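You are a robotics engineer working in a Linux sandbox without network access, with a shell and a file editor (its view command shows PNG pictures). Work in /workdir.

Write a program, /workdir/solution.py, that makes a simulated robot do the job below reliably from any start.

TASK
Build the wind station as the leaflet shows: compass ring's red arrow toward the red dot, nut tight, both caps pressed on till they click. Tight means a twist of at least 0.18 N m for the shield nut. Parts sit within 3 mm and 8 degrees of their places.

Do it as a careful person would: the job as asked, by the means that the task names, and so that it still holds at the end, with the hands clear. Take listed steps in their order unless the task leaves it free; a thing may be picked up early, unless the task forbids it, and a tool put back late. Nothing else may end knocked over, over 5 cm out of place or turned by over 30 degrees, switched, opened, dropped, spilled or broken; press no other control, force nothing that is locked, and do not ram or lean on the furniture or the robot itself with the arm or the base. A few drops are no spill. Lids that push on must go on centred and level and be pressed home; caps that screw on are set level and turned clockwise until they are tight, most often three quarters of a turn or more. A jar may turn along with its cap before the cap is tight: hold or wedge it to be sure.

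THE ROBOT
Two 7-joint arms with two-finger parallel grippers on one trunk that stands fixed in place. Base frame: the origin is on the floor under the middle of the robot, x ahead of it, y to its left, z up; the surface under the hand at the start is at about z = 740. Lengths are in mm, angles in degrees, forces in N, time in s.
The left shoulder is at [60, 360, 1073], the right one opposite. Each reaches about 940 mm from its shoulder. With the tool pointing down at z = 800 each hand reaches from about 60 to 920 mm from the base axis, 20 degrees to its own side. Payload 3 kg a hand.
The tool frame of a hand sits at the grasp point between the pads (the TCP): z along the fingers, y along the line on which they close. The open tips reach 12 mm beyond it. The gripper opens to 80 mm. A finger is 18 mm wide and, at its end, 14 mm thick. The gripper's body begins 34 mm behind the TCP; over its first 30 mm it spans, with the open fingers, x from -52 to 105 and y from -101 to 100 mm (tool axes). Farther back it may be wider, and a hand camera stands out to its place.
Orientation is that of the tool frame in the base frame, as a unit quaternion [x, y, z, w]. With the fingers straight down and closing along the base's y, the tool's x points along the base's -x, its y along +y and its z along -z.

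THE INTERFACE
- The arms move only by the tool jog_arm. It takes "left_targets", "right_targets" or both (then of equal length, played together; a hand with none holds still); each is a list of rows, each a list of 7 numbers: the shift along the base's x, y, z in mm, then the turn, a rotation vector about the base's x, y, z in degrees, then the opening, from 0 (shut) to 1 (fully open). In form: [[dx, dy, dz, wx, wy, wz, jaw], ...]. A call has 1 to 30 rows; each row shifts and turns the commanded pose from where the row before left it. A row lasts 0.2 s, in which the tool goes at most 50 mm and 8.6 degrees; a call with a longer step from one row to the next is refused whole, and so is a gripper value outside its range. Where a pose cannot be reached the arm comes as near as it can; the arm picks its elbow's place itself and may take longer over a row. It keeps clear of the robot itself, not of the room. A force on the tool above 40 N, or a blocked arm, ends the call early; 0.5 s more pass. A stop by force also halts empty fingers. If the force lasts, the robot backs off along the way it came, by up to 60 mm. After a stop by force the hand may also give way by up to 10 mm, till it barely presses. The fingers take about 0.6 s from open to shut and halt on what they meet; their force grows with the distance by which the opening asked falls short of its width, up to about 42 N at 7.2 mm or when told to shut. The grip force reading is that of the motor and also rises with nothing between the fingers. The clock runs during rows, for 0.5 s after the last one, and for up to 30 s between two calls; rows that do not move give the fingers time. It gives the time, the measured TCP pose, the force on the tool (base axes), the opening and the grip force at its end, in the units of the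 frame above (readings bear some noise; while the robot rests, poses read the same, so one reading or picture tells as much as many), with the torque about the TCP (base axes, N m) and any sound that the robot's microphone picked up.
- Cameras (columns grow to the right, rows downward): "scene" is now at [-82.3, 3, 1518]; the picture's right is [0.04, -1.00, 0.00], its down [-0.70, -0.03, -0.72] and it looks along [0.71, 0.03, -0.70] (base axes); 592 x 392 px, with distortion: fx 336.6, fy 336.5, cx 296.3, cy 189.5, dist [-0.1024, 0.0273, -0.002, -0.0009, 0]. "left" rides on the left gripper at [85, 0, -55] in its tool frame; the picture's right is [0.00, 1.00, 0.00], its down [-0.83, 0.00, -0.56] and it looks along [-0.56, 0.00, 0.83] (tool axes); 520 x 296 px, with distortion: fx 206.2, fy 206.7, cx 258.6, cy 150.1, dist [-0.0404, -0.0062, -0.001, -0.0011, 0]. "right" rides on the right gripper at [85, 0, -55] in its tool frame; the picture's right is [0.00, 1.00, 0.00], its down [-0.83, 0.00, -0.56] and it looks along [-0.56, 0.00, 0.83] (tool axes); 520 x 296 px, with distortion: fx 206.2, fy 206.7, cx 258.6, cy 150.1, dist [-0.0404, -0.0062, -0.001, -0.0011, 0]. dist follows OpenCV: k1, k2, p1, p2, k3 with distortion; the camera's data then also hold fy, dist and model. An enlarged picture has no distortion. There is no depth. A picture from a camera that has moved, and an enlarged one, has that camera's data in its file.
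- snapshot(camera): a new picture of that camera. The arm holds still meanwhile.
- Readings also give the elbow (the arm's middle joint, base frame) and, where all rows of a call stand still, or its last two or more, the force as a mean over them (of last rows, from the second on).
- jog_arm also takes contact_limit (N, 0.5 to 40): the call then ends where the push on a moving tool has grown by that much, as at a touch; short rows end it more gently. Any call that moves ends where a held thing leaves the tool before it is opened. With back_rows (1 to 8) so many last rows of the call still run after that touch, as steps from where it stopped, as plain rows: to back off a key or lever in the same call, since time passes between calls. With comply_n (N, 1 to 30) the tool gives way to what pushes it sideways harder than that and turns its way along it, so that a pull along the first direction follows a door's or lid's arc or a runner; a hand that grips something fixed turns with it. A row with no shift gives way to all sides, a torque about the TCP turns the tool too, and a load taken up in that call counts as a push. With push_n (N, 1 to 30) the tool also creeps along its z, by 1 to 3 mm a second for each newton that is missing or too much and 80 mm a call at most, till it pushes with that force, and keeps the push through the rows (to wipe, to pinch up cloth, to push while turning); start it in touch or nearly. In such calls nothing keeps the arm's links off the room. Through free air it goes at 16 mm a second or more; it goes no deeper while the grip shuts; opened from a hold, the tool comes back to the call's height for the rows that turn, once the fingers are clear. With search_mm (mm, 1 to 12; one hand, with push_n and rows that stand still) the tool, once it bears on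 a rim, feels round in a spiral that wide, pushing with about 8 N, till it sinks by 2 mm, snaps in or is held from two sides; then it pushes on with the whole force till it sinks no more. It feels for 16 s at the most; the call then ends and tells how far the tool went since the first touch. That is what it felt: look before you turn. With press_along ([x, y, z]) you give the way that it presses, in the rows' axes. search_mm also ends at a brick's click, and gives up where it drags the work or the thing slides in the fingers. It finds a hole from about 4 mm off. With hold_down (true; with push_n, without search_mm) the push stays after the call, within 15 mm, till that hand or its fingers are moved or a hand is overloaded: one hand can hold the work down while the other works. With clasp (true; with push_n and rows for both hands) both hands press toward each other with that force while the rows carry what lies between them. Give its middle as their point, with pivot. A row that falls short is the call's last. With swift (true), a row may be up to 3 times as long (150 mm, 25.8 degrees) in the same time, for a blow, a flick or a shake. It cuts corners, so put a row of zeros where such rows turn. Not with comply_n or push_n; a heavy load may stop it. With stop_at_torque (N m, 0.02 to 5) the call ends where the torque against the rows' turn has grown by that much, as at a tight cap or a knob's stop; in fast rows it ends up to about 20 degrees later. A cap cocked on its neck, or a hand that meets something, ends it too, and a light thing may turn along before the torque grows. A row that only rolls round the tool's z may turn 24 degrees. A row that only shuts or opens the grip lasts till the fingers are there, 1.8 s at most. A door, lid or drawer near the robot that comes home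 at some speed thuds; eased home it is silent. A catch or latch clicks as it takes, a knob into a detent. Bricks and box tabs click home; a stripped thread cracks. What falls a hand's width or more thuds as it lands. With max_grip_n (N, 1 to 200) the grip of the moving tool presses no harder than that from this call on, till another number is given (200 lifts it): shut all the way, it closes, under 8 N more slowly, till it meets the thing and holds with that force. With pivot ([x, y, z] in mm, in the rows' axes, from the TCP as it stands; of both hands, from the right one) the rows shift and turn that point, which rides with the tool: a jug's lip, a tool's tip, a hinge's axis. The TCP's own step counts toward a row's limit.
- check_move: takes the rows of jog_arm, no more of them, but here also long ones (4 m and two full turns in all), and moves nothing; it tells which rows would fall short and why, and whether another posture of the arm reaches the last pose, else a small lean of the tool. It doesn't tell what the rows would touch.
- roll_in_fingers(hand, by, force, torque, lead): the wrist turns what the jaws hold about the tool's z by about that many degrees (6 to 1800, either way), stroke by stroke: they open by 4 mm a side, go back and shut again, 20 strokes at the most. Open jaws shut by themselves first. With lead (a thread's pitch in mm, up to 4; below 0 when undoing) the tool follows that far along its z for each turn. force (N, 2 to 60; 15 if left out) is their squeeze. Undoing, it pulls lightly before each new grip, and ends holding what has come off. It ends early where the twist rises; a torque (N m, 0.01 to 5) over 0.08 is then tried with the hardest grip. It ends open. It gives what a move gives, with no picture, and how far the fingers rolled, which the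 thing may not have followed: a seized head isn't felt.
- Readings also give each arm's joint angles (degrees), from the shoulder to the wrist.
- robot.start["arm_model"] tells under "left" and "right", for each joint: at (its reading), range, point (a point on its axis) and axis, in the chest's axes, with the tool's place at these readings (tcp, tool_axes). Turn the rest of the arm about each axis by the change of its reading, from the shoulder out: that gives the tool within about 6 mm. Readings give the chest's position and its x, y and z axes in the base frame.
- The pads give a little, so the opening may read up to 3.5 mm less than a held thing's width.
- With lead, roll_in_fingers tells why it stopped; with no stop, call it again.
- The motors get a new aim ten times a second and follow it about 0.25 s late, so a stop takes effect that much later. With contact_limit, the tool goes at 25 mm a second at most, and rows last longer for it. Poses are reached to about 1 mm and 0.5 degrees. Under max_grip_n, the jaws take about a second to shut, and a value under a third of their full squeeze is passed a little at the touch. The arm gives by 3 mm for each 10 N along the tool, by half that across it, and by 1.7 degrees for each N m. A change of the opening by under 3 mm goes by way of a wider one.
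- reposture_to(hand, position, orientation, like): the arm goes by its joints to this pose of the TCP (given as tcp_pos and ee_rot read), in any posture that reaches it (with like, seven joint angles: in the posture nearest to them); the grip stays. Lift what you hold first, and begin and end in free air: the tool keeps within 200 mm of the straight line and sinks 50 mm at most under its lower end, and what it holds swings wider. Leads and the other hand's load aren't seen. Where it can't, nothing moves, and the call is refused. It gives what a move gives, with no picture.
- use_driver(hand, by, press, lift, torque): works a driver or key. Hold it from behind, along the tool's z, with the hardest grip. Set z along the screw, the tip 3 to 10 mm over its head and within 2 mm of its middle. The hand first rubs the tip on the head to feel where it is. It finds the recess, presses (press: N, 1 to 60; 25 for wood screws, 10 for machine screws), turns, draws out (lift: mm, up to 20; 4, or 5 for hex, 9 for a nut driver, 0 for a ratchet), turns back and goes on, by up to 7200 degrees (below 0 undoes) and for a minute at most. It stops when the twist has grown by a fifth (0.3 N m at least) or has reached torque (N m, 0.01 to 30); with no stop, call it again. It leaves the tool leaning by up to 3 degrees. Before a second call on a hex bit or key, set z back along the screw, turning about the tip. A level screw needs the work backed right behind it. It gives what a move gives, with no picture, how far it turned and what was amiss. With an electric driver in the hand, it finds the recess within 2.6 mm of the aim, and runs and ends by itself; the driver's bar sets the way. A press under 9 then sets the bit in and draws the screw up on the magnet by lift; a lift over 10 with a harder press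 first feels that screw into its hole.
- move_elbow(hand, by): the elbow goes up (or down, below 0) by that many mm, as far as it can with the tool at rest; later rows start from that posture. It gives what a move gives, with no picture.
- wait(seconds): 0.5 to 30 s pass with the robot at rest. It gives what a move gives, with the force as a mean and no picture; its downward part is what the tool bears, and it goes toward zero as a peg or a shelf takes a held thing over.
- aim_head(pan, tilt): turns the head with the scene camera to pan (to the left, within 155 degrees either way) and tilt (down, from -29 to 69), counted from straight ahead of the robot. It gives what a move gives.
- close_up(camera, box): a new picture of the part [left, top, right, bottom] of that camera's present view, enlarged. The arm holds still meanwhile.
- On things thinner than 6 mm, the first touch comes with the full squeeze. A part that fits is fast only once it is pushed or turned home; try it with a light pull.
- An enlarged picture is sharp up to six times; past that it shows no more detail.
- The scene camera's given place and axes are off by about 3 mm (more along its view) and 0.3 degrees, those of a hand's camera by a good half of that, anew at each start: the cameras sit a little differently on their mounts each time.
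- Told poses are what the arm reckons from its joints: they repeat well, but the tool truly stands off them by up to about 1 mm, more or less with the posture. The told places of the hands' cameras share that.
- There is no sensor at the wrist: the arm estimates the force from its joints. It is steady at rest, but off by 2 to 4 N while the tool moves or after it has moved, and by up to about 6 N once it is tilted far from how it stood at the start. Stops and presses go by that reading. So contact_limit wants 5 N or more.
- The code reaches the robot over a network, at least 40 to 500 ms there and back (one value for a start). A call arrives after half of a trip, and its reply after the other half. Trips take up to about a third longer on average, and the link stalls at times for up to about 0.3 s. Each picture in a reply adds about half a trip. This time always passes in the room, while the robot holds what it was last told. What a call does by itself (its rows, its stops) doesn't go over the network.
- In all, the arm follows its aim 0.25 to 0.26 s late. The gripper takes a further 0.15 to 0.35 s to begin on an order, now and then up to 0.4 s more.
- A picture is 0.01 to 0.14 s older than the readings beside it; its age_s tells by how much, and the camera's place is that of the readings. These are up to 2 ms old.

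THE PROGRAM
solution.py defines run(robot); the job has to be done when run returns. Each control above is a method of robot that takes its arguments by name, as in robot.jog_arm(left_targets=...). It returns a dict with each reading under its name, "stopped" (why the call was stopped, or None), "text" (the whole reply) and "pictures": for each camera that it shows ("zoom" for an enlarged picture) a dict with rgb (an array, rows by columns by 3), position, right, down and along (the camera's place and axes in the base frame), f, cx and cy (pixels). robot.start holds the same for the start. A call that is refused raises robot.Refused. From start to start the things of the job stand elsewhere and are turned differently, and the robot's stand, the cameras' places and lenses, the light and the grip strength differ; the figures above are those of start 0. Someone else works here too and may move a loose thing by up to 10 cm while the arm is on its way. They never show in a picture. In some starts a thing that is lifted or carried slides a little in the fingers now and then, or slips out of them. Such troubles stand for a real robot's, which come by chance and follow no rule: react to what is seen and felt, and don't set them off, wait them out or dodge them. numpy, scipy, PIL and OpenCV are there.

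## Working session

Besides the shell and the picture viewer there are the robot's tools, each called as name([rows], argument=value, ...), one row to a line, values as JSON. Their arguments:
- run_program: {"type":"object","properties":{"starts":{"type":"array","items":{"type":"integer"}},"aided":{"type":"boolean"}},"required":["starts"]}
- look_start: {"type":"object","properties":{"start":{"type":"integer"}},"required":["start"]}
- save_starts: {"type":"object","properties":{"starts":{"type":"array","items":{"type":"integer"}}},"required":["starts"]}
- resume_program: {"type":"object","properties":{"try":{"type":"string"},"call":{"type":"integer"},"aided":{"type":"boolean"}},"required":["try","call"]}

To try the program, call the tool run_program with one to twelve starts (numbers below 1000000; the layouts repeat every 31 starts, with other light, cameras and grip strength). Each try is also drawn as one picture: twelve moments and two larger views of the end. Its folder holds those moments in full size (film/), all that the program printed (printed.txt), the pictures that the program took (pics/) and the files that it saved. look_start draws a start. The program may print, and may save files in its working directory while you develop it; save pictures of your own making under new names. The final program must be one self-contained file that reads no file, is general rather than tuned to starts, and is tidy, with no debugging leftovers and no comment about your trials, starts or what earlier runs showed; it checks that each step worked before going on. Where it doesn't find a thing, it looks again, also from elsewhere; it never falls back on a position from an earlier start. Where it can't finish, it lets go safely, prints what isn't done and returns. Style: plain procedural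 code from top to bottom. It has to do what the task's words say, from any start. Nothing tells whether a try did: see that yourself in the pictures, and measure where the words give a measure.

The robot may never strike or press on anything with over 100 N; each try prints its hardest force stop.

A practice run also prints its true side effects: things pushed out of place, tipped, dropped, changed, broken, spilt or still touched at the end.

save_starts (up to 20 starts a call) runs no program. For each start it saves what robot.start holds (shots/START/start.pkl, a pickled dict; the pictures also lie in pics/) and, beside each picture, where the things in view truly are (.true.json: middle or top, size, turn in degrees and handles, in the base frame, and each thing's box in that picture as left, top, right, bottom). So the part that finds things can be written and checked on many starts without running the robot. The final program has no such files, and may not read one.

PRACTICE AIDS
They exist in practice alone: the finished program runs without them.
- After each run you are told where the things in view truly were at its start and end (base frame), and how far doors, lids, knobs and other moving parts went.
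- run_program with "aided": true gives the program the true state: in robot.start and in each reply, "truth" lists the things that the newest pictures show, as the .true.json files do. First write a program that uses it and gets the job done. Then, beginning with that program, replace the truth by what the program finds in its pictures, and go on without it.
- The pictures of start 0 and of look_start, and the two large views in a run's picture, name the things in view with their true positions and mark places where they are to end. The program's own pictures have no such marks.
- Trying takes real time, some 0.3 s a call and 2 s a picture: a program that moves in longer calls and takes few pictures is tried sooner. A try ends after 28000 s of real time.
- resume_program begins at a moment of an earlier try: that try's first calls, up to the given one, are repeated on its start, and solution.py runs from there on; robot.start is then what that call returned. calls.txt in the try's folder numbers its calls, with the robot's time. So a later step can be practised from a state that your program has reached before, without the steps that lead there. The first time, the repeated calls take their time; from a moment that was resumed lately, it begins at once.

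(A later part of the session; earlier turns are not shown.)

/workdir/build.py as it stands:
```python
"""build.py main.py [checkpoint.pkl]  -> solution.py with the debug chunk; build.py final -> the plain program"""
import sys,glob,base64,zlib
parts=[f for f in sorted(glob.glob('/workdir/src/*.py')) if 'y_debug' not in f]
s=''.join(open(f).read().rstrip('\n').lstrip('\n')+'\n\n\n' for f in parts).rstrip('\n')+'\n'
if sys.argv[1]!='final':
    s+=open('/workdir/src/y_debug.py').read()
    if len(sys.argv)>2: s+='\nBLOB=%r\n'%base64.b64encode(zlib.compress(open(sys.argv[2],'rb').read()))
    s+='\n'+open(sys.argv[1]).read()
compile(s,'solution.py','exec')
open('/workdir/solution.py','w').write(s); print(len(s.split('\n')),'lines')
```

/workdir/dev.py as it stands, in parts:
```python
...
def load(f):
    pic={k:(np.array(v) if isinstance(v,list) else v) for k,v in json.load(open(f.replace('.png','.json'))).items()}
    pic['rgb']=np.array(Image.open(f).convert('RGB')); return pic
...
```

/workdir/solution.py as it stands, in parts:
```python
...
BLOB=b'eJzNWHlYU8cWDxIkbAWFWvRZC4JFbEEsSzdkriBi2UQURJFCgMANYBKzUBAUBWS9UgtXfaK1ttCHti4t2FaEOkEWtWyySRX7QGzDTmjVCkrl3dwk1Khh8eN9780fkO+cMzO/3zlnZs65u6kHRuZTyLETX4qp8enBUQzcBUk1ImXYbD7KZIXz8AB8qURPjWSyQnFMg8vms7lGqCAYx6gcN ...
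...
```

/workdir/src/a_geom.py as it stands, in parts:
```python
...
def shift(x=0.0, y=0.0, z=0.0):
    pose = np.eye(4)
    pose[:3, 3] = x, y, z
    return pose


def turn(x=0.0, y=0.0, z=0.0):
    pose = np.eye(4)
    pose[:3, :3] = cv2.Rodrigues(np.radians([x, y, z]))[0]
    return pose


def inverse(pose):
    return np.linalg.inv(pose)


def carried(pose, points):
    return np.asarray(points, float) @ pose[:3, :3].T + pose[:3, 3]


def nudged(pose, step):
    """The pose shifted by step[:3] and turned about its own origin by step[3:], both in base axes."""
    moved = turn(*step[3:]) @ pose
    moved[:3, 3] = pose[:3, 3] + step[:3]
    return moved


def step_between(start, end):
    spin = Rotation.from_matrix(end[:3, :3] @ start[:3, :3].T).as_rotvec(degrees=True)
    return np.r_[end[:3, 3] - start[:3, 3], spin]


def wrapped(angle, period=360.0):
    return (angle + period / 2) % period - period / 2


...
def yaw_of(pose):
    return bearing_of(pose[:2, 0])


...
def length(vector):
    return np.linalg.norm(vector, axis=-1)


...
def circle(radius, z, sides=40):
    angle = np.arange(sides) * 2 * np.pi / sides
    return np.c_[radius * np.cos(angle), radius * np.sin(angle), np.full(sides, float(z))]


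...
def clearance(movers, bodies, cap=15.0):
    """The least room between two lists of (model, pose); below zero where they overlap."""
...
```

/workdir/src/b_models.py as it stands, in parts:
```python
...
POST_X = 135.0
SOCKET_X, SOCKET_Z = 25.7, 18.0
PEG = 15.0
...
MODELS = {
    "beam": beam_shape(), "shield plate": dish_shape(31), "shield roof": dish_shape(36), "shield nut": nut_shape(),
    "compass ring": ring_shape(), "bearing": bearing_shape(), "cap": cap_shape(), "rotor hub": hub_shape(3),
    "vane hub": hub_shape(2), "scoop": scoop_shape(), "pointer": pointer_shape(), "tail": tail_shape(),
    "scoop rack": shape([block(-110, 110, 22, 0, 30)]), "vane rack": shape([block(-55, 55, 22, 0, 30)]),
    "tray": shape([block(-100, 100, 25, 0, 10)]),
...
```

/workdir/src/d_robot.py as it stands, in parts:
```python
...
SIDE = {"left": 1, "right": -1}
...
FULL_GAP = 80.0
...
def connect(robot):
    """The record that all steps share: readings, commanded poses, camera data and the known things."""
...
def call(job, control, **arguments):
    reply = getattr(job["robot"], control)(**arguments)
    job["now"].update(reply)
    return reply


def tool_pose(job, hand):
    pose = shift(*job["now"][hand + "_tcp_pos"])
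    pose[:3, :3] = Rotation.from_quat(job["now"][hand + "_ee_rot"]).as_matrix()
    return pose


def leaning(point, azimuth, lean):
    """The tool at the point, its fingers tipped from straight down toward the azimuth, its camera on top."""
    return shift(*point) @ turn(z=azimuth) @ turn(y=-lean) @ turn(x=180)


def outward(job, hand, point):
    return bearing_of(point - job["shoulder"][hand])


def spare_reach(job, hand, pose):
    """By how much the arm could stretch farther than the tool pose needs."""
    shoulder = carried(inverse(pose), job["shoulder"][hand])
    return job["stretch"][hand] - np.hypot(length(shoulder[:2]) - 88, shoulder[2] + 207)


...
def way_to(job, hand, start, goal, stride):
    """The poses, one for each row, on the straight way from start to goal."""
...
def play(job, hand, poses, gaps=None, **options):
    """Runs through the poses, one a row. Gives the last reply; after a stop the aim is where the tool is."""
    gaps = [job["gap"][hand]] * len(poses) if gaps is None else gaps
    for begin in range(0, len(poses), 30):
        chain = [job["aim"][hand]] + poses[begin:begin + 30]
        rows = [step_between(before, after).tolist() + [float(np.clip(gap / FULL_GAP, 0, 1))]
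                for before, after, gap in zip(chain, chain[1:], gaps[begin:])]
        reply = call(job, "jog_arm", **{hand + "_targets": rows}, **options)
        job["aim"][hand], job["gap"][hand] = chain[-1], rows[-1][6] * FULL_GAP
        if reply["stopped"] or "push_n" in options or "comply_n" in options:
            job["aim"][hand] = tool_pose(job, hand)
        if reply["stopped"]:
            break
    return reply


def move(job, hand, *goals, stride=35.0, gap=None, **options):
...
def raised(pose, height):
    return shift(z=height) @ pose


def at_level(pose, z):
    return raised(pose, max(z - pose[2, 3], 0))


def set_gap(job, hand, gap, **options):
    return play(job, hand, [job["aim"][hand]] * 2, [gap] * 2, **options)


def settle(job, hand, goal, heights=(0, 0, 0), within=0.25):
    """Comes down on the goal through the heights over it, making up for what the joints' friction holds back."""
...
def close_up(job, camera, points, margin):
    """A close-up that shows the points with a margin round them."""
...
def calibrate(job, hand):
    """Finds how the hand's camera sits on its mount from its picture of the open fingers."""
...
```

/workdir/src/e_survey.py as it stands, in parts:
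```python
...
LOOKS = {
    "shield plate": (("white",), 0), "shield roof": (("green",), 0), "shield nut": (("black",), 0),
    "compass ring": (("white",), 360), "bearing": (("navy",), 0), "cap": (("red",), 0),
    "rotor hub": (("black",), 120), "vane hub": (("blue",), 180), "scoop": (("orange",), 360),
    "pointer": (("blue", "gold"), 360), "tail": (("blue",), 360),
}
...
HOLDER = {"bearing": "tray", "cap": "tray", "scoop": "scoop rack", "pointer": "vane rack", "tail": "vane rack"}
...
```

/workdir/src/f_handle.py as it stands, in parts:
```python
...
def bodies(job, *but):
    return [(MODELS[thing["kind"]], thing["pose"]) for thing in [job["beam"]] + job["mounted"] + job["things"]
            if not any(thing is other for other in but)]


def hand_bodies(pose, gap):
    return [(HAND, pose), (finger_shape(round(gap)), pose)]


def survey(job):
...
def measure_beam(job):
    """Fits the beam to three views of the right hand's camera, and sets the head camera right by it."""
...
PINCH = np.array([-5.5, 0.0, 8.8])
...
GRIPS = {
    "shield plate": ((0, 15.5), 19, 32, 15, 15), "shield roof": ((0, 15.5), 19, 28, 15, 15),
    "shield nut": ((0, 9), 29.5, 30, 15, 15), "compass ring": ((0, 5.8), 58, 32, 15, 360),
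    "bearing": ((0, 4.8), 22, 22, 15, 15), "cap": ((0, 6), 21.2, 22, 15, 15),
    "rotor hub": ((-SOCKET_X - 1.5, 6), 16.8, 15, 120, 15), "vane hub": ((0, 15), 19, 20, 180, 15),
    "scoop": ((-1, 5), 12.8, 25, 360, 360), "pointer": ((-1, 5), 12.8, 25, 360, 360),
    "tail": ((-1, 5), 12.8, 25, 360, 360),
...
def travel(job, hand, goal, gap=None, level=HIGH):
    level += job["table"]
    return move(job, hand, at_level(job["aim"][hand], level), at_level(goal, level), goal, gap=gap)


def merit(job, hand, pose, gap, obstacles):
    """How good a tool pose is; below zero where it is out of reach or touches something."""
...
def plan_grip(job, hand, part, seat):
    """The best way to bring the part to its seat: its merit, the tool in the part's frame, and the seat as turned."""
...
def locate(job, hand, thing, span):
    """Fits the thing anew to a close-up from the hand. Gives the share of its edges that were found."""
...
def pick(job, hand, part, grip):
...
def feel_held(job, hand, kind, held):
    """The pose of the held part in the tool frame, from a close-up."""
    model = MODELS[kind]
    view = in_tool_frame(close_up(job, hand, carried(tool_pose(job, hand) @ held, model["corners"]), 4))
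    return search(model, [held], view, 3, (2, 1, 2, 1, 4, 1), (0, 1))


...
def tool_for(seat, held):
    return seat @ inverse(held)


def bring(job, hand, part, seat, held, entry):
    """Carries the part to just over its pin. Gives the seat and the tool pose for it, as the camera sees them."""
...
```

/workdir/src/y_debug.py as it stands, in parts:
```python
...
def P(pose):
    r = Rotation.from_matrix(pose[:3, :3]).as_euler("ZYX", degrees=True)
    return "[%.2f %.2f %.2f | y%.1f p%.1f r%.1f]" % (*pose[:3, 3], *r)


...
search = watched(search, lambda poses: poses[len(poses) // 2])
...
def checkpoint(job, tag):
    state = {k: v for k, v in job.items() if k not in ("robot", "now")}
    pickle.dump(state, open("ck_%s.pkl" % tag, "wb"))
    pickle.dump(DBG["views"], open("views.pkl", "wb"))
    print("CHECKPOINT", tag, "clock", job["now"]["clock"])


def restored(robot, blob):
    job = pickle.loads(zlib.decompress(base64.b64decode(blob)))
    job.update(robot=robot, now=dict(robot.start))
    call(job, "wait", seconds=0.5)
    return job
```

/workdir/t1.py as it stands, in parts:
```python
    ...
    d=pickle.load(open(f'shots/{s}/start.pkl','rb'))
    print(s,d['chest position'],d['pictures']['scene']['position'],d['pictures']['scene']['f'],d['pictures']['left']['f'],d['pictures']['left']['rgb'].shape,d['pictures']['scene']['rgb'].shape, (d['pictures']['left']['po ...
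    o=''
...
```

```bash
cd /workdir && grep "NUT\|torque\|>>\|^\[" runs/011_start0/printed.txt | cut -c1-220
```

```text
NUT [-0.21 0.13 108.66 | y150.1 p0.0 r0.0] 0.83
[48, 53, 56, 56, 54, 50, 43, 34, 22, 9, -7, -24]
  220.1 r jog [830.3, -31.0, 867.5] F[6.2, 9.9, -0.3] T[-0.04, 0.27, -0.2] w28.6 g25 q[21, 72, 19, 39, -50, 66, -92] {'stop_at_torque': 0.25} 
  231.3 r jog [829.6, -30.8, 867.5] F[1.8, 4.9, -2.4] T[0.39, 0.09, -0.03] w28.1 g22 q[22, 71, 16, 41, -48, 65, -92] {'stop_at_torque': 0.25} 
NUT [-0.27 -0.14 108.75 | y150.1 p0.0 r0.0] 0.81
  242.4 r jog [828.8, -30.7, 867.2] F[0.3, 6.7, -1.0] T[0.17, 0.18, -0.1] w28.1 g24 q[23, 71, 13, 40, -45, 65, -93] {'stop_at_torque': 0.25} 
  252.8 r jog [828.8, -31.4, 867.1] F[-0.4, 5.9, 0.0] T[0.04, 0.13, -0.07] w28.0 g28 q[24, 71, 11, 40, -43, 64, -93] {'stop_at_torque': 0.25} 
NUT [0.74 -0.48 108.30 | y150.1 p0.0 r0.0] 0.8
  264.8 r jog [828.4, -31.8, 867.1] F[2.1, 6.4, -1.8] T[0.12, 0.04, -0.09] w28.1 g25 q[24, 70, 9, 41, -41, 64, -94] {'stop_at_torque': 0.25} 
  274.4 r jog [828.6, -32.4, 867.4] F[4.5, 2.2, -0.2] T[0.05, 0.17, -0.13] w27.9 g28 q[25, 70, 8, 42, -40, 63, -94] {'stop_at_torque': 0.25} 
NUT [1.20 -0.96 108.12 | y150.1 p0.0 r0.0] 0.77
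  285.5 r jog [827.7, -31.6, 867.4] F[6.1, 4.2, -0.8] T[0.08, 0.11, -0.2] w27.9 g28 q[26, 69, 7, 42, -39, 63, -94] {'stop_at_torque': 0.25} 
  295.6 r jog [827.7, -31.8, 867.3] F[4.4, 6.7, -0.2] T[0.1, 0.05, 0.02] w27.9 g28 q[26, 69, 6, 43, -38, 62, -94] {'stop_at_torque': 0.25} 
NUT [1.64 -1.34 107.59 | y150.1 p0.0 r0.0] 0.8
  307.2 r jog [826.9, -32.3, 866.8] F[5.6, 6.7, -0.2] T[0.13, 0.17, 0.03] w28.0 g25 q[26, 69, 5, 44, -37, 62, -94] {'stop_at_torque': 0.25} 
  318.3 r jog [826.5, -32.2, 867.1] F[3.6, 6.2, -1.5] T[0.12, 0.09, -0.02] w28.0 g25 q[26, 68, 4, 44, -36, 61, -94] {'stop_at_torque': 0.25} 
NUT [2.34 -2.17 107.10 | y150.1 p0.0 r0.0] 0.78
  329.9 r jog [826.6, -32.5, 867.0] F[4.6, 5.4, -0.3] T[0.01, 0.08, -0.02] w28.0 g26 q[27, 68, 3, 44, -36, 61, -94] {'stop_at_torque': 0.25} 
  341.1 r jog [826.1, -32.7, 866.8] F[4.2, 5.3, -2.7] T[-0.07, 0.13, 0.05] w28.0 g26 q[27, 68, 3, 45, -35, 61, -94] {'stop_at_torque': 0.25} 
NUT [2.72 -2.31 106.87 | y150.1 p0.0 r0.0] 0.79
  353.0 r jog [826.0, -32.9, 867.5] F[6.3, 3.5, -1.6] T[0.06, 0.1, -0.06] w28.0 g24 q[27, 68, 2, 45, -35, 61, -94] {'stop_at_torque': 0.25} 
  364.2 r jog [825.1, -33.2, 866.7] F[5.3, 7.3, -2.1] T[-0.07, 0.22, -0.07] w28.0 g25 q[27, 67, 2, 46, -35, 60, -94] {'stop_at_torque': 0.25} 
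NUT [3.17 -3.11 106.55 | y150.1 p0.0 r0.0] 0.76
```

```bash
cd /workdir && tail -1 runs/011_start0/calls.txt; python3 - <<'E'
p='src/d_robot.py'; s=open(p).read()
s=s.replace('''        if reply["stopped"] or "push_n" in options or "comply_n" in options:
''','''        error = step_between(job["aim"][hand], tool_pose(job, hand))
        if reply["stopped"] or length(error[:3]) > 1.6 or length(error[3:]) > 1:
''').replace("Gives the last reply; after a stop the aim is where the tool is.","Gives the last reply; where the tool ends elsewhere, that is the new aim.")
open(p,'w').write(s)
E
cat > e.py <<'E'
def about(point, angle):
    return shift(*point) @ turn(z=angle) @ shift(*-np.asarray(point))
def nut_height(job, hand, nut, span=2):
    view = close_up(job, hand, carried(nut["pose"], MODELS["shield nut"]["corners"]), 4)
    pose, s = search(MODELS["shield nut"], [nut["pose"]], view, span, (1, 1, 3, 0, 0, 0), (0, 1))
    nut["pose"] = pose
    print("NUT", P(inverse(job["beam"]["pose"]) @ pose), round(s, 2))
def run(robot):
    job = restored(robot, BLOB)
    hand = "right"
    nut = job["mounted"][-1]
    try:
        set_gap(job, hand, 38, max_grip_n=200)
        for k in range(30):
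            if k % 4 == 0:
                nut_height(job, hand, nut)
            grips = [shift(*nut["pose"][:3, 3]) @ leaning([0, 0, 9.5], a, 30) @ shift(*-PINCH) for a in np.linspace(38, -38, 10)]
            error = step_between(tool_pose(job, hand), job["aim"][hand])[:3]
            back = way_to(job, hand, job["aim"][hand], shift(*error * 0.5) @ grips[0], 10)
            play(job, hand, [job["aim"][hand]] + back, [37] * (len(back) + 1))
            print("ERR", step_between(grips[0], tool_pose(job, hand)).round(1))
            call(job, "wait", seconds=0.5) if k > 17 else None
            r = play(job, hand, grips, [25.5] * 10, stop_at_torque=0.25)
            if r["stopped"]:
                print(r["stopped"])
                nut_height(job, hand, nut)
                break
        call(job, "wait", seconds=0.5)
    finally:
        checkpoint(job, "end")
E
python3 build.py e.py runs/011_start0/ck_end.pkl
```

```text
191 374.0 s wait
1003 lines
```

resume_program(try="011_start0", call=191)

```text
start 0: the program ran to its end; ended at 518 s after 51 calls; force stops 0; side effects: wind nut is still touched; picture: runs/012_start0/film.png
truly, at the start (base frame, mm): spindle bearing middle [636.0, 63.0, 753.0], turned -98.0 degrees; spindle bearing middle [629.0, 14.0, 753.0], turned -98.0 degrees; rotor hub middle [624.0, 155.0, 752.0], turned -76.0 degrees; wind scoop middle [709.0, 313.0, 775.0], turned 102.0 degrees; wind scoop middle [782.0, 328.0, 775.0], turned 102.0 degrees; wind scoop middle [855.0, 344.0, 775.0], turned 102.0 degrees; compass ring middle [627.0, -185.0, 745.0], turned -45.0 degrees; vane hub middle [658.0, -304.0, 752.0], turned -79.0 degrees; vane tail middle [962.0, -305.0, 785.0], turned -106.0 degrees; vane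 pointer middle [907.0, -277.0, 768.0], turned -106.0 degrees; shield plate middle [717.0, 106.0, 751.0], turned -82.0 degrees; shield plate middle [731.0, -36.0, 751.0], turned -78.0 degrees; shield plate middle [730.0, -131.0, 751.0], turned -103.0 degrees; shield roof middle [824.0, -305.0, 751.0], turned -104.0 degrees; spindle cap middle [621.0, -35.0, 758.0], turned -98.0 degrees; spindle cap middle [614.0, -85.0, 758.0], turned -98.0 degrees
truly, at the end (base frame, mm): spindle bearing middle [636.0, 63.0, 753.0], turned -98.0 degrees; spindle bearing middle [629.0, 14.0, 753.0], turned -98.0 degrees; rotor hub middle [624.0, 155.0, 752.0], turned -76.0 degrees; wind scoop middle [709.0, 313.0, 775.0], turned 102.0 degrees; wind scoop middle [782.0, 328.0, 775.0], turned 102.0 degrees; wind scoop middle [855.0, 344.0, 775.0], turned 102.0 degrees; compass ring middle [627.0, -185.0, 745.0], turned -45.0 degrees; vane hub middle [658.0, -304.0, 752.0], turned -79.0 degrees; vane tail middle [962.0, -305.0, 785.0], turned -106.0 degrees; vane pointer middle [907.0, -277.0, 768.0], turned -106.0 degrees; shield plate middle [827.0, -37.0, 812.0], turned -82.0 degrees; shield plate middle [827.0, -36.0, 794.0], turned -79.0 degrees; shield plate middle [826.0, -37.0, 776.0], turned -88.0 degrees; shield roof middle [827.0, -36.0, 830.0], turned -75.0 degrees; spindle cap middle [621.0, -35.0, 758.0], turned -98.0 degrees; spindle cap middle [614.0, -85.0, 758.0], turned -98.0 degrees
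7] T[0.08, -0.08, -0.09] w28.1 g15 q[27, 65, 0, 51, -34, 55, -97] {'stop_at_torque': 0.25} 
  483.2 r jog [825.8, -36.2, 862.5] F[1.5, -0.5, -0.2] T[0.06, 0.19, 0.07] w37.2 g0 q[-2, 62, 34, 72, -37, 26, -180]  
ERR [-0.6 -0.3  0.4 -0.2 -0.3  0.2]
  486.5 r jog [825.7, -35.4, 862.8] F[4.1, 0.9, -1.2] T[0.14, 0.06, 0.16] w28.1 g17 q[27, 65, 0, 52, -34, 55, -97] {'stop_at_torque': 0.25} 
   FIT 5 shield nut 0.79 [825.90 -36.18 841.52 | y60.1 p0.0 r0.0] d=[-0.23, -0.08, -0.72, 0.0, 0.0, 0.0]
NUT [4.62 -3.71 103.29 | y150.1 p0.0 r0.0] 0.79
  490.9 r jog [825.8, -36.3, 861.9] F[0.6, 0.5, -1.5] T[0.13, -0.02, -0.02] w37.2 g0 q[-2, 63, 34, 72, -37, 25, -180]  
ERR [-0.4 -0.3  0.5  0.  -0.5  0. ]
  494.2 r jog [825.1, -34.5, 862.5] F[3.2, 3.7, -1.3] T[0.16, 0.01, 0.05] w29.0 g19 q[27, 65, 1, 52, -34, 55, -97] {'stop_at_torque': 0.25} 
  498.1 r jog [826.0, -36.9, 861.5] F[0.8, 0.0, -1.1] T[0.03, 0.06, -0.07] w37.0 g0 q[-2, 62, 34, 72, -38, 25, -179]  
ERR [-0.2 -0.9  0.1 -0.3 -0.5 -0.2]
  501.2 r jog [826.4, -36.2, 862.2] F[3.2, 7.2, -1.3] T[0.02, -0.03, -0.08] w29.1 g20 q[27, 65, 0, 51, -34, 55, -97] {'stop_at_torque': 0.25} 
  505.4 r jog [826.1, -36.8, 861.3] F[1.2, 1.0, -1.2] T[0.02, 0.08, -0.05] w37.0 g0 q[-2, 62, 34, 72, -37, 26, -179]  
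ERR [-0.1 -0.8 -0.1 -0.2 -0.4 -0.3]
  506.6 r wai [826.5, -37.4, 860.8] F[2.0, 0.8, -1.3] T[-0.02, 0.11, -0.06] w37.0 g0 q[-2, 63, 34, 72, -37, 26, -179] {'seconds': 0.5} 
  509.7 r jog [826.6, -36.5, 862.3] F[2.9, 4.2, -1.7] T[0.18, 0.01, 0.08] w29.3 g20 q[27, 65, 0, 51, -34, 55, -97] {'stop_at_torque': 0.25} 
  513.9 r jog [826.7, -38.3, 862.2] F[1.6, 0.2, -1.0] T[0.06, 0.16, -0.01] w37.1 g0 q[-2, 62, 34, 72, -37, 26, -180]  
ERR [ 0.5 -2.3  0.8 -0.2 -0.2 -0.1]
  515.1 r wai [826.2, -38.3, 861.3] F[2.6, 0.0, -0.8] T[0.03, 0.3, 0.08] w37.1 g0 q[-2, 62, 34, 73, -37, 26, -180] {'seconds': 0.5} 
  516.7 r jog [826.7, -37.2, 860.4] F[0.2, -2.3, -0.5] T[-0.09, 0.09, 0.09] w28.4 g16 q[6, 59, 22, 73, -39, 24, -155] {'stop_at_torque': 0.25} stopped in row 5 (right hand): the torque grew by the amount asked; the com
stopped in row 5 (right hand): the torque grew by the amount asked; the commanded pose is now the measured one
   FIT 6 shield nut 0.79 [826.33 -37.55 840.90 | y60.1 p0.0 r0.0] d=[0.43, -1.37, -0.62, 0.0, 0.0, 0.0]
NUT [5.99 -3.29 102.67 | y150.1 p0.0 r0.0] 0.79
  518.3 r wai [826.7, -37.2, 860.4] F[1.6, -0.3, -0.9] T[0.24, 0.07, 0.26] w28.3 g16 q[6, 59, 22, 73, -39, 24, -155] {'seconds': 0.5} 
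CHECKPOINT end clock 518.3
```

```bash
cd /workdir; grep "NUT\|torque\|>>\|^ERR\|^stop" runs/012_start0/printed.txt | sed 's/ q\[[^]]*\]//' | cut -c1-200
```

```text
NUT [3.94 -3.08 106.00 | y150.1 p0.0 r0.0] 0.79
ERR [ 0.4 -0.3 -0.4 -0.3  0.  -0. ]
  382.3 r jog [826.6, -34.7, 864.3] F[2.3, 4.0, -0.9] T[0.22, 0.07, 0.01] w28.7 g20 {'stop_at_torque': 0.25} 
ERR [ 0.1 -0.4  0.2 -0.2 -0.1  0.1]
  389.6 r jog [826.4, -34.5, 864.7] F[3.1, 8.2, -1.4] T[0.0, 0.09, -0.15] w29.1 g20 {'stop_at_torque': 0.25} 
ERR [ 0.4 -0.8 -0.5 -0.3 -0.1  0.1]
  396.9 r jog [826.1, -34.3, 864.7] F[1.1, 5.5, -2.3] T[0.1, -0.12, 0.0] w29.3 g20 {'stop_at_torque': 0.25} 
ERR [ 0.2 -1.4 -1.3  0.1 -0.5  0.3]
  403.9 r jog [826.7, -34.6, 864.5] F[-2.0, 4.0, -1.3] T[0.22, 0.12, -0.06] w29.3 g21 {'stop_at_torque': 0.25} 
NUT [3.94 -3.24 105.81 | y150.1 p0.0 r0.0] 0.8
ERR [-0.1 -0.3  0.6  0.   0.1  0.1]
  410.4 r jog [826.5, -35.0, 865.0] F[2.6, 4.1, -1.9] T[-0.05, 0.19, -0.08] w29.3 g20 {'stop_at_torque': 0.25} 
ERR [ 0.9 -1.5  0.3 -0.1 -0.1  0.3]
  417.7 r jog [826.7, -35.0, 863.8] F[3.6, -1.9, -2.4] T[0.15, -0.06, 0.06] w29.3 g20 {'stop_at_torque': 0.25} 
ERR [-0.6  0.9 -0.4 -0.3  0.  -0.1]
  425.1 r jog [826.6, -35.1, 863.9] F[5.4, -0.6, 0.1] T[0.21, 0.18, -0.13] w29.0 g21 {'stop_at_torque': 0.25} 
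ERR [ 0.  -0.  -0.9  0.   0.2 -0.1]
  431.8 r jog [826.5, -35.1, 864.0] F[4.2, -0.3, -1.5] T[0.0, 0.05, -0.03] w28.4 g15 {'stop_at_torque': 0.25} 
NUT [3.75 -3.37 104.92 | y150.1 p0.0 r0.0] 0.76
ERR [-0.5  1.   0.1 -0.1  0.3 -0.1]
  439.2 r jog [826.6, -35.3, 863.0] F[3.4, 1.4, -1.5] T[0.19, 0.01, -0.14] w28.1 g17 {'stop_at_torque': 0.25} 
ERR [-0.4 -0.5 -0.5 -0.2  0.4  0.1]
  445.7 r jog [826.9, -35.4, 863.1] F[3.7, -0.3, -0.7] T[0.13, 0.12, -0.12] w28.1 g15 {'stop_at_torque': 0.25} 
ERR [-0.4 -0.4 -0.5 -0.1  0.4  0.1]
  452.1 r jog [826.4, -35.4, 863.0] F[4.9, 1.9, -2.2] T[0.3, -0.08, 0.04] w28.1 g15 {'stop_at_torque': 0.25} 
ERR [ 0.1 -1.5 -0.6 -0.1  0.3 -0.1]
  459.1 r jog [826.0, -35.2, 863.2] F[4.2, 5.3, -1.5] T[0.22, -0.04, -0.02] w28.1 g15 {'stop_at_torque': 0.25} 
NUT [4.54 -3.49 104.01 | y150.1 p0.0 r0.0] 0.81
ERR [ 0.1 -2.  -0.8 -0.1  0.4 -0. ]
  466.7 r jog [825.8, -35.0, 861.8] F[-0.7, 0.0, -2.6] T[0.4, -0.08, -0.02] w28.3 g15 {'stop_at_torque': 0.25} 
ERR [ 0.2  0.2  0.1 -0.3 -0.2  0.3]
  473.0 r jog [826.2, -35.5, 862.7] F[4.3, 1.3, -0.1] T[0.08, 0.04, -0.03] w28.1 g15 {'stop_at_torque': 0.25} 
ERR [-0.3 -0.3  0.2 -0.2 -0.1  0.3]
  479.7 r jog [826.1, -35.5, 862.5] F[3.9, 0.6, -1.7] T[0.08, -0.08, -0.09] w28.1 g15 {'stop_at_torque': 0.25} 
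ERR [-0.6 -0.3  0.4 -0.2 -0.3  0.2]
  486.5 r jog [825.7, -35.4, 862.8] F[4.1, 0.9, -1.2] T[0.14, 0.06, 0.16] w28.1 g17 {'stop_at_torque': 0.25} 
NUT [4.62 -3.71 103.29 | y150.1 p0.0 r0.0] 0.79
ERR [-0.4 -0.3  0.5  0.  -0.5  0. ]
  494.2 r jog [825.1, -34.5, 862.5] F[3.2, 3.7, -1.3] T[0.16, 0.01, 0.05] w29.0 g19 {'stop_at_torque': 0.25} 
ERR [-0.2 -0.9  0.1 -0.3 -0.5 -0.2]
  501.2 r jog [826.4, -36.2, 862.2] F[3.2, 7.2, -1.3] T[0.02, -0.03, -0.08] w29.1 g20 {'stop_at_torque': 0.25} 
ERR [-0.1 -0.8 -0.1 -0.2 -0.4 -0.3]
  509.7 r jog [826.6, -36.5, 862.3] F[2.9, 4.2, -1.7] T[0.18, 0.01, 0.08] w29.3 g20 {'stop_at_torque': 0.25} 
ERR [ 0.5 -2.3  0.8 -0.2 -0.2 -0.1]
  516.7 r jog [826.7, -37.2, 860.4] F[0.2, -2.3, -0.5] T[-0.09, 0.09, 0.09] w28.4 g16 {'stop_at_torque': 0.25} stopped in row 5 (right hand): the torque grew by the amount asked; the com
stopped in row 5 (right hand): the torque grew by the amount asked; the commanded pose is now the measured one
NUT [5.99 -3.29 102.67 | y150.1 p0.0 r0.0] 0.79
```

```bash
cd /workdir && python3 - <<'E'
import pickle,glob
for f in sorted(glob.glob('shots/*/start.pkl'),key=lambda f:int(f.split('/')[1])): print(f.split('/')[1],pickle.load(open(f,'rb'))['left_tcp_pos'][0],end='; ')
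p='src/f_handle.py'; s=open(p).read()
s=s.replace('"compass ring": ((0, 5.8), 58, 32, 15, 360)','"compass ring": ((0, 5.8), 58, 35, 15, 360)').replace("((-1, 5), 12.8","((-3, 5.8), 12.8")
open(p,'w').write(s)
E
cat > ex.py <<'E'
def about(point, angle):
    return shift(*point) @ turn(z=angle) @ shift(*-np.asarray(point))

def inspect(job, hand, part):
    model = MODELS[part["kind"]]
    view = close_up(job, hand, carried(part["pose"], model["corners"]), 6)
    view["screens"] += bodies(job, part)[:1 + len(job["mounted"])]
    turns = (-8, -4, 0, 4, 8) if LOOKS[part["kind"]][1] else (0,)
    poses = [nudged(part["pose"], [0, 0, z, 0, 0, a]) for a in turns for z in (-2, 0, 3)]
    pose, s = search(model, poses, view, 2, (1, 1, 3, 1, 1, 5 * (len(turns) > 1)))
    print("SEEN", part["kind"], P(inverse(job["beam"]["pose"]) @ pose), round(s, 2))
    if "hub" in part["kind"]:
        part["pose"] = nudged(part["pose"], [0, 0, 0, 0, 0, wrapped(yaw_of(pose) - yaw_of(part["pose"]))])

def lower(job, hand, goal, entry, held):
    settle(job, hand, raised(goal, entry + 2), (4, 0, 0, 0))
    print("GOAL", P(goal))
    r = move(job, hand, raised(job["aim"][hand], -9), stride=1.2, contact_limit=6)
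    print("PART", P(inverse(job["beam"]["pose"]) @ tool_pose(job, hand) @ held))
    if r["stopped"] and tool_pose(job, hand)[2, 3] > goal[2, 3] + entry - 3:
        r = play(job, hand, [job["aim"][hand]] * 3, search_mm=2, push_n=6, press_along=[0, 0, -1])
        job["aim"][hand] = tool_pose(job, hand)
        print("PART", P(inverse(job["beam"]["pose"]) @ tool_pose(job, hand) @ held))
    for _ in range(3):
        rest = job["aim"][hand][2, 3] - goal[2, 3]
        if rest < 1:
            break
        r = move(job, hand, raised(job["aim"][hand], -rest), stride=3, contact_limit=8)
        print("PART", P(inverse(job["beam"]["pose"]) @ tool_pose(job, hand) @ held))

def try_mount(job, hand, kind, local, entry, key=lambda t: t["pose"][1, 3], release=True, first=None):
    part = min((t for t in job["things"] if t["kind"] == kind), key=key)
    seat = job["beam"]["pose"] @ local
    value, grip, seat = plan_grip(job, hand, part, seat)
    print("PLAN", kind, round(value, 1), P(part["pose"] @ grip), P(seat @ grip))
    held = pick(job, hand, part, grip)
    move(job, hand, at_level(job["aim"][hand], 900))
    seat, goal, held = bring(job, hand, part, seat, held, first or entry)
    if first:
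        move(job, hand, raised(goal, entry + 8), stride=10)
    lower(job, hand, goal, entry, held)
    if kind == "cap":
        set_gap(job, hand, 0, max_grip_n=200)
        for n in (12, 18, 24, 30):
            r = play(job, hand, [job["aim"][hand]] * 6, push_n=n, press_along=[0, 0, -1])
            job["aim"][hand] = tool_pose(job, hand)
            print("PART", P(inverse(job["beam"]["pose"]) @ tool_pose(job, hand) @ held), [k for k in r if k not in job["robot"].start])
            if "click" in r["text"]:
                break
    feel_held(job, hand, kind, held)
    part["pose"] = seat
    job["mounted"].append(part)
    job["held"] = held
    if release:
        set_gap(job, hand, GRIPS[kind][1] + 10)
        move(job, hand, raised(job["aim"][hand], 45), gap=75)
        inspect(job, hand, part)
    return part

def sight_hub(job, hand, hub, turns):
    model = MODELS[hub["kind"]]
    view = close_up(job, hand, carried(hub["pose"], circle(35, 14)), 2)
    view["screens"] += bodies(job, hub)[:len(job["mounted"])]
    if job.get("load"):
        view["screens"].append((MODELS[job["load"][0]], view["tool"] @ job["load"][1]))
    pose, s = search(model, [hub["pose"] @ turn(z=a) for a in turns], view, 2, (1, 1, 0, 0, 0, 5))
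    change = pose @ inverse(hub["pose"])
    spin(job, hub, change)
    return change

def spin(job, hub, change):
    for t in job["mounted"]:
        if t is hub or t.get("hub") == hub["kind"]:
            t["pose"] = change @ t["pose"]

def look_at_hub(job, hand, hub):
    spot = hub["pose"][:3, 3]
    out = outward(job, hand, spot)
    travel(job, hand, leaning(spot + carried(turn(z=out), [-40, 0, 85]), out, 28), FULL_GAP)
    sight_hub(job, hand, hub, np.arange(-60, 61, 5))

def turn_hub(job, hand, hub, by):
    axis, period = hub["pose"][:3, 3], LOOKS[hub["kind"]][1]
    out = outward(job, hand, axis)
    while abs(by) > 1:
        first = 180 - np.sign(by) * 40 + wrapped(yaw_of(hub["pose"]) - out - 180 + np.sign(by) * 40, period)
        last = np.clip(first + by, 75, 285)
        poses = [leaning(axis + carried(turn(z=out + a), [27, 0, 23]), out, 14) @ turn(z=-a)
                 for a in np.linspace(first, last, int(abs(last - first) / 7) + 2)]
        others = [b for b, t in zip(bodies(job), [job["beam"]] + job["mounted"]) if t is not hub and t.get("hub") != hub["kind"]]
        print("TURN", first, last, [round(clearance(hand_bodies(p, 20), others)) for p in poses], clearance(hand_bodies(poses[0], 28), bodies(job)), [round(spare_reach(job, hand, p)) for p in poses])
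        travel(job, hand, raised(poses[0], 30), 30, level=160)
        move(job, hand, poses[0], stride=6, contact_limit=8)
        set_gap(job, hand, 20)
        play(job, hand, poses + poses[-1:] * 2)
        set_gap(job, hand, 30)
        move(job, hand, raised(poses[-1], 60))
        spin(job, hub, about(axis, last - first))
        sight_hub(job, hand, hub, np.arange(-30, 31, 5))
        by -= last - first

def drag(job, hand, rack, way):
    half = MODELS[rack["kind"]]["high"][0]
    grip = leaning([-half + 6, 0, 12], 0, 28) @ shift(*-PINCH)
    travel(job, hand, raised(rack["pose"] @ grip, 80), FULL_GAP)
    before = rack["pose"]
    locate(job, hand, rack, 10)
    print("DRAG", merit(job, hand, rack["pose"] @ grip, 58, bodies(job, rack)))
    move(job, hand, raised(rack["pose"] @ grip, 40), gap=58)
    settle(job, hand, rack["pose"] @ grip, (0,))
    set_gap(job, hand, 0, max_grip_n=30)
    move(job, hand, shift(*way) @ job["aim"][hand], stride=12)
    set_gap(job, hand, 58)
    move(job, hand, raised(job["aim"][hand], 80))
    change = shift(*way) @ rack["pose"] @ inverse(before)
    rack["pose"] = change @ before
    for t in job["things"]:
        if HOLDER.get(t["kind"]) == rack["kind"]:
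            t["pose"] = change @ t["pose"]

def try_arm(job, hand, kind, hub):
    part = min((t for t in job["things"] if t["kind"] == kind), key=lambda t: t["pose"][0, 3])
    period = LOOKS[hub["kind"]][1]
    out = outward(job, hand, hub["pose"][:3, 3])
    seat = hub["pose"] @ turn(z=period * round(wrapped(out - yaw_of(hub["pose"])) / period)) @ shift(SOCKET_X, 0, SOCKET_Z)
    value, grip, seat = plan_grip(job, hand, part, seat)
    print("PLAN", kind, round(value, 1), P(part["pose"] @ grip), P(seat @ grip))
    held = pick(job, hand, part, grip)
    over = raised(tool_for(seat, held), 34)
    travel(job, hand, shift(*carried(turn(z=yaw_of(seat)), [-15, -30, 0])) @ over, level=170)
    held, _ = feel_held(job, hand, kind, held)
    job["load"] = kind, held
    seat = sight_hub(job, hand, hub, (-6, -3, 0, 3, 6)) @ seat
    job["load"] = None
    goal = tool_for(seat, held)
    move(job, hand, raised(goal, 34))
    lower(job, hand, goal, PEG, held)
    feel_held(job, hand, kind, held)
    part.update(pose=seat, hub=hub["kind"])
    job["mounted"].append(part)
    set_gap(job, hand, 24)
    move(job, hand, raised(job["aim"][hand], 55), gap=75)
    inspect(job, hand, part)

def thing(job, kind):
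    return next(t for t in job["things"] + job["mounted"] if t["kind"] == kind)

def mark(job, tag):
    call(job, "wait", seconds=0.5); checkpoint(job, tag)

def right_side(job):
    h = "right"
    try_mount(job, h, "compass ring", shift(POST_X, 0, 38.5) @ turn(z=-90), 26.5, first=70)
    try_mount(job, h, "bearing", shift(POST_X, 0, 65), 43)
    hub = try_mount(job, h, "vane hub", shift(POST_X, 0, 72), 36)
    try_mount(job, h, "cap", shift(POST_X, 0, 96), 12)
    mark(job, "cap")
    drag(job, h, thing(job, "vane rack"), [-150, 0, 0])
    try_arm(job, h, "pointer", hub)
    turn_hub(job, h, hub, 180)
    try_arm(job, h, "tail", hub)

def left_side(job):
    h = "left"
    try_mount(job, h, "bearing", shift(-POST_X, 0, 65), 43)
    hub = try_mount(job, h, "rotor hub", shift(-POST_X, 0, 72), 36)
    try_mount(job, h, "cap", shift(-POST_X, 0, 96), 12)
    mark(job, "cap")
    drag(job, h, thing(job, "scoop rack"), [-70, 0, 0])
    try_arm(job, h, "scoop", hub)
    turn_hub(job, h, hub, 120)
    try_arm(job, h, "scoop", hub)
E
cat ex.py > e.py; cat >> e.py <<'E'
def run(robot):
    job = connect(robot)
    try:
        for hand in SIDE:
            calibrate(job, hand)
        survey(job)
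        measure_beam(job)
        mark(job, "ready")
        (right_side if abs(robot.start["left_tcp_pos"][0] - 543.3) < 0.2 else left_side)(job)
    finally:
        mark(job, "end")
E
python3 build.py e.py
```

```text
0 543.3; 1 522.8; 2 589.3; 3 537.9; 4 670.6; 5 589.7; 6 645.7; 7 607.4; 8 527.1; 9 644.2; 10 560.0; 11 541.1; 31 522.0; 38 643.9; 62 469.1; 69 657.8; 100 582.4; 131 485.6; 1154 lines
```

run_program(starts=[0,10], aided=true)

```text
start 0: the program crashed; ended at 266 s after 156 calls; force stops 0; side effects: none; picture: runs/013_start0/film.png
truly, at the start (base frame, mm): spindle bearing middle [636.0, 63.0, 753.0], turned -98.0 degrees; spindle bearing middle [629.0, 14.0, 753.0], turned -98.0 degrees; rotor hub middle [624.0, 155.0, 752.0], turned -76.0 degrees; wind scoop middle [709.0, 313.0, 775.0], turned 102.0 degrees; wind scoop middle [782.0, 328.0, 775.0], turned 102.0 degrees; wind scoop middle [855.0, 344.0, 775.0], turned 102.0 degrees; compass ring middle [627.0, -185.0, 745.0], turned -45.0 degrees; vane hub middle [658.0, -304.0, 752.0], turned -79.0 degrees; vane tail middle [962.0, -305.0, 785.0], turned -106.0 degrees; vane pointer middle [907.0, -277.0, 768.0], turned -106.0 degrees; shield plate middle [717.0, 106.0, 751.0], turned -82.0 degrees; shield plate middle [731.0, -36.0, 751.0], turned -78.0 degrees; shield plate middle [730.0, -131.0, 751.0], turned -103.0 degrees; shield roof middle [824.0, -305.0, 751.0], turned -104.0 degrees; spindle cap middle [621.0, -35.0, 758.0], turned -98.0 degrees; spindle cap middle [614.0, -85.0, 758.0], turned -98.0 degrees
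truly, at the end (base frame, mm): spindle bearing middle [631.0, 66.0, 753.0], turned -110.0 degrees; spindle bearing middle [688.0, -145.0, 809.0], turned -160.0 degrees; rotor hub middle [624.0, 155.0, 752.0], turned -76.0 degrees; wind scoop middle [709.0, 313.0, 775.0], turned 102.0 degrees; wind scoop middle [782.0, 328.0, 775.0], turned 102.0 degrees; wind scoop middle [855.0, 344.0, 775.0], turned 102.0 degrees; compass ring middle [688.0, -144.0, 783.0], turned 62.0 degrees; vane hub middle [688.0, -145.0, 825.0], turned -20.0 degrees; vane tail middle [813.0, -307.0, 785.0], turned -108.0 degrees; vane pointer middle [918.0, -150.0, 745.0], turned 9.0 degrees; shield plate middle [717.0, 106.0, 751.0], turned -82.0 degrees; shield plate middle [674.0, -13.0, 751.0], turned -82.0 degrees; shield plate middle [633.0, -89.0, 751.0], turned -118.0 degrees; shield roof middle [806.0, -329.0, 751.0], turned -89.0 degrees; spindle cap middle [597.0, -28.0, 758.0], turned -110.0 degrees; spindle cap middle [688.0, -145.0, 846.0], turned -147.0 degrees
 w19.7 g0 q[-6, 60, 28, 70, -33, 43, -92]  
  259.2 r jog [839.9, -187.6, 833.7] F[0.0, -0.8, -2.1] T[0.15, 0.04, -0.07] w29.7 g0 q[-6, 60, 27, 70, -33, 43, -92]  
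  260.5 r jog [842.1, -188.5, 893.7] F[1.6, 0.0, 0.5] T[0.09, 0.12, 0.0] w29.7 g0 q[-8, 55, 30, 70, -31, 47, -93]  
   FIT 33 vane hub 0.07 [828.34 -163.24 810.70 | y-90.6 p0.0 r0.0] d=[-0.35, 1.09, 0.0, 0.0, 0.0, -29.92]
TURN 75.08094224550291 144.92334982656286 [9, 10, 10, 11, 11, 11, 11, 11, 11, 10, 10] 2.0108956886749354 [51, 55, 58, 61, 64, 68, 71, 74, 76, 79, 81]
  264.4 r jog [835.9, -168.8, 899.3] F[-0.1, -0.5, -1.3] T[0.23, 0.02, -0.07] w29.7 g0 q[12, 72, 11, 27, -15, 83, -20]  
        >> right hand out of reach, approached as far as the arm can: row 12 (row 12: the arm is stretched; short by 2.0 mm and 3.0 degrees)
  265.9 r wai [835.7, -167.9, 899.8] F[-0.2, 0.0, -1.0] T[0.19, 0.01, -0.09] w29.7 g0 q[12, 72, 11, 27, -15, 83, -20] {'seconds': 0.5} 
CHECKPOINT end clock 265.9
Traceback (most recent call last):
  File "solution.py", line 1151, in run
    (right_side if abs(robot.start["left_tcp_pos"][0] - 543.3) < 0.2 else left_side)(job)
    ~~~~~~~~~~~~~~~~~~~~~~~~~~~~~~~~~~~~~~~~~~~~~~~~~~~~~~~~~~~~~~~~~~~~~~~~~~~~~~~~^^^^^
  File "solution.py", line 1130, in right_side
    turn_hub(job, h, hub, 180)
    ~~~~~~~~^^^^^^^^^^^^^^^^^^
  File "solution.py", line 1062, in turn_hub
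    travel(job, hand, raised(poses[0], 30), 30, level=160)
    ~~~~~~^^^^^^^^^^^^^^^^^^^^^^^^^^^^^^^^^^^^^^^^^^^^^^^^
  File "solution.py", line 788, in travel
    return move(job, hand, at_level(job["aim"][hand], level), at_level(goal, level), goal, gap=gap)
  File "solution.py", line 504, in move
    return play(job, hand, poses[1:] + poses[-1:], **options)
  File "solution.py", line 488, in play
    reply = call(job, "jog_arm", **{hand + "_targets": rows}, **options)
  File "solution.py", line 933, in call
    reply = plain_call(job, control, **arguments)
  File "solution.py", line 435, in call
    reply = getattr(job["robot"], control)(**arguments)
Refused: row 1 steps farther than a row can; nothing moved

start 10: the program crashed; ended at 39 s after 20 calls; force stops 1, the hardest at 51 N; side effects: none; picture: runs/013_start10/film.png
truly, at the start (base frame, mm): spindle bearing middle [646.0, 78.0, 753.0], turned -100.0 degrees; spindle bearing middle [636.0, 29.0, 753.0], turned -100.0 degrees; rotor hub middle [738.0, 189.0, 752.0], turned -98.0 degrees; wind scoop middle [714.0, 324.0, 775.0], turned 100.0 degrees; wind scoop middle [788.0, 337.0, 775.0], turned 100.0 degrees; wind scoop middle [862.0, 349.0, 775.0], turned 100.0 degrees; compass ring middle [614.0, -169.0, 745.0], turned -43.0 degrees; vane hub middle [653.0, -311.0, 752.0], turned -73.0 degrees; vane tail middle [883.0, -327.0, 785.0], turned -89.0 degrees; vane pointer middle [822.0, -316.0, 768.0], turned -90.0 degrees; shield plate middle [726.0, 108.0, 751.0], turned -89.0 degrees; shield plate middle [722.0, -46.0, 751.0], turned -87.0 degrees; shield plate middle [717.0, -174.0, 751.0], turned -88.0 degrees; shield roof middle [736.0, -284.0, 751.0], turned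 -78.0 degrees; spindle cap middle [627.0, -20.0, 758.0], turned -100.0 degrees; spindle cap middle [618.0, -69.0, 758.0], turned -100.0 degrees
truly, at the end (base frame, mm): spindle bearing middle [646.0, 78.0, 753.0], turned -100.0 degrees; spindle bearing middle [636.0, 29.0, 753.0], turned -100.0 degrees; rotor hub middle [738.0, 189.0, 752.0], turned -98.0 degrees; wind scoop middle [714.0, 324.0, 775.0], turned 100.0 degrees; wind scoop middle [788.0, 337.0, 775.0], turned 100.0 degrees; wind scoop middle [862.0, 349.0, 775.0], turned 100.0 degrees; compass ring middle [614.0, -169.0, 745.0], turned -43.0 degrees; vane hub middle [653.0, -311.0, 752.0], turned -73.0 degrees; vane tail middle [883.0, -327.0, 785.0], turned -89.0 degrees; vane pointer middle [822.0, -316.0, 768.0], turned -90.0 degrees; shield plate middle [726.0, 108.0, 751.0], turned -89.0 degrees; shield plate middle [722.0, -46.0, 751.0], turned -87.0 degrees; shield plate middle [717.0, -174.0, 751.0], turned -88.0 degrees; shield roof middle [736.0, -284.0, 751.0], turned -78.0 degrees; spindle cap middle [627.0, -20.0, 758.0], turned -100.0 degrees; spindle cap middle [618.0, -69.0, 758.0], turned -100.0 degrees
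oop', [861.0, 317.0], np.float64(0.51)), ('scoop', [787.0, 304.0], np.float64(0.46)), ('scoop', [712.0, 292.0], np.float64(0.44)), ('cap', [618.0, -72.0], np.float64(0.43)), ('pointer', [828.0, -300.0], np.float64(0.4)), ('bearing', [645.0, 76.0], np.float64(0.33)), ('bearing', [637.0, 27.0], np.float64(0.32))]
   29.1 r jog [759.6, -168.0, 889.7] F[0.6, 1.1, 0.4] T[-0.25, 0.14, 0.08] w80.0 g0 q[-16, 42, 29, 103, -70, 11, -128]  
   31.6 r jog [758.0, -33.2, 889.9] F[0.4, -0.2, -1.4] T[-0.1, -0.03, 0.18] w80.0 g0 q[-6, 49, 33, 92, -67, 17, -135]  
   FIT 4 beam 0.58 [827.43 -30.39 740.00 | y-89.6 p0.0 r0.0] d=[-5.17, 1.82, 0.0, 0.0, 0.0, -0.29]
   FIT 5 beam 0.72 [828.42 -30.57 738.15 | y-89.9 p0.0 r0.0] d=[0.99, -0.18, -1.85, 0.0, 0.0, -0.38]
   FIT 6 beam 0.72 [828.42 -30.57 738.15 | y-89.9 p0.0 r0.0] d=[0.99, -0.18, -1.85, 0.0, 0.0, -0.38]
   33.1 r wai [758.0, -33.3, 890.0] F[0.3, -0.4, -1.1] T[-0.08, -0.13, 0.15] w80.0 g0 q[-6, 49, 33, 92, -67, 17, -135] {'seconds': 0.5} 
CHECKPOINT ready clock 33.1
PLAN bearing 4.9 [634.09 27.28 765.02 | y-30.0 p-22.0 r180.0] [830.02 103.96 818.17 | y-14.9 p-22.0 r180.0]
   37.8 l jog [639.5, 25.4, 903.2] F[0.1, -2.8, 1.7] T[0.3, 0.23, 0.17] w80.0 g0 q[-10, 34, 38, 115, -56, 16, -140]  stopped in row 19 (left hand): the force on the tool passed its limit at 51
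        >> stops so far: 1, the hardest at 51 N
   FIT 7 bearing 0.13 [642.73 34.99 749.99 | y0.0 p0.0 r0.0] d=[10.19, 6.81, -0.01, 0.0, 0.0, 0.0]
   39.1 l wai [639.3, 26.9, 905.6] F[1.1, -2.0, 1.3] T[0.19, 0.28, 0.09] w80.0 g0 q[-10, 34, 38, 115, -55, 17, -141] {'seconds': 0.5} 
        >> stops so far: 1, the hardest at 51 N
CHECKPOINT end clock 39.1
Traceback (most recent call last):
  File "solution.py", line 1151, in run
    (right_side if abs(robot.start["left_tcp_pos"][0] - 543.3) < 0.2 else left_side)(job)
    ~~~~~~~~~~~~~~~~~~~~~~~~~~~~~~~~~~~~~~~~~~~~~~~~~~~~~~~~~~~~~~~~~~~~~~~~~~~~~~~~^^^^^
  File "solution.py", line 1135, in left_side
    try_mount(job, h, "bearing", shift(-POST_X, 0, 65), 43)
    ~~~~~~~~~^^^^^^^^^^^^^^^^^^^^^^^^^^^^^^^^^^^^^^^^^^^^^^
  File "solution.py", line 1006, in try_mount
    held = pick(job, hand, part, grip)
  File "solution.py", line 833, in pick
    raise RuntimeError("not found")
RuntimeError: not found
```

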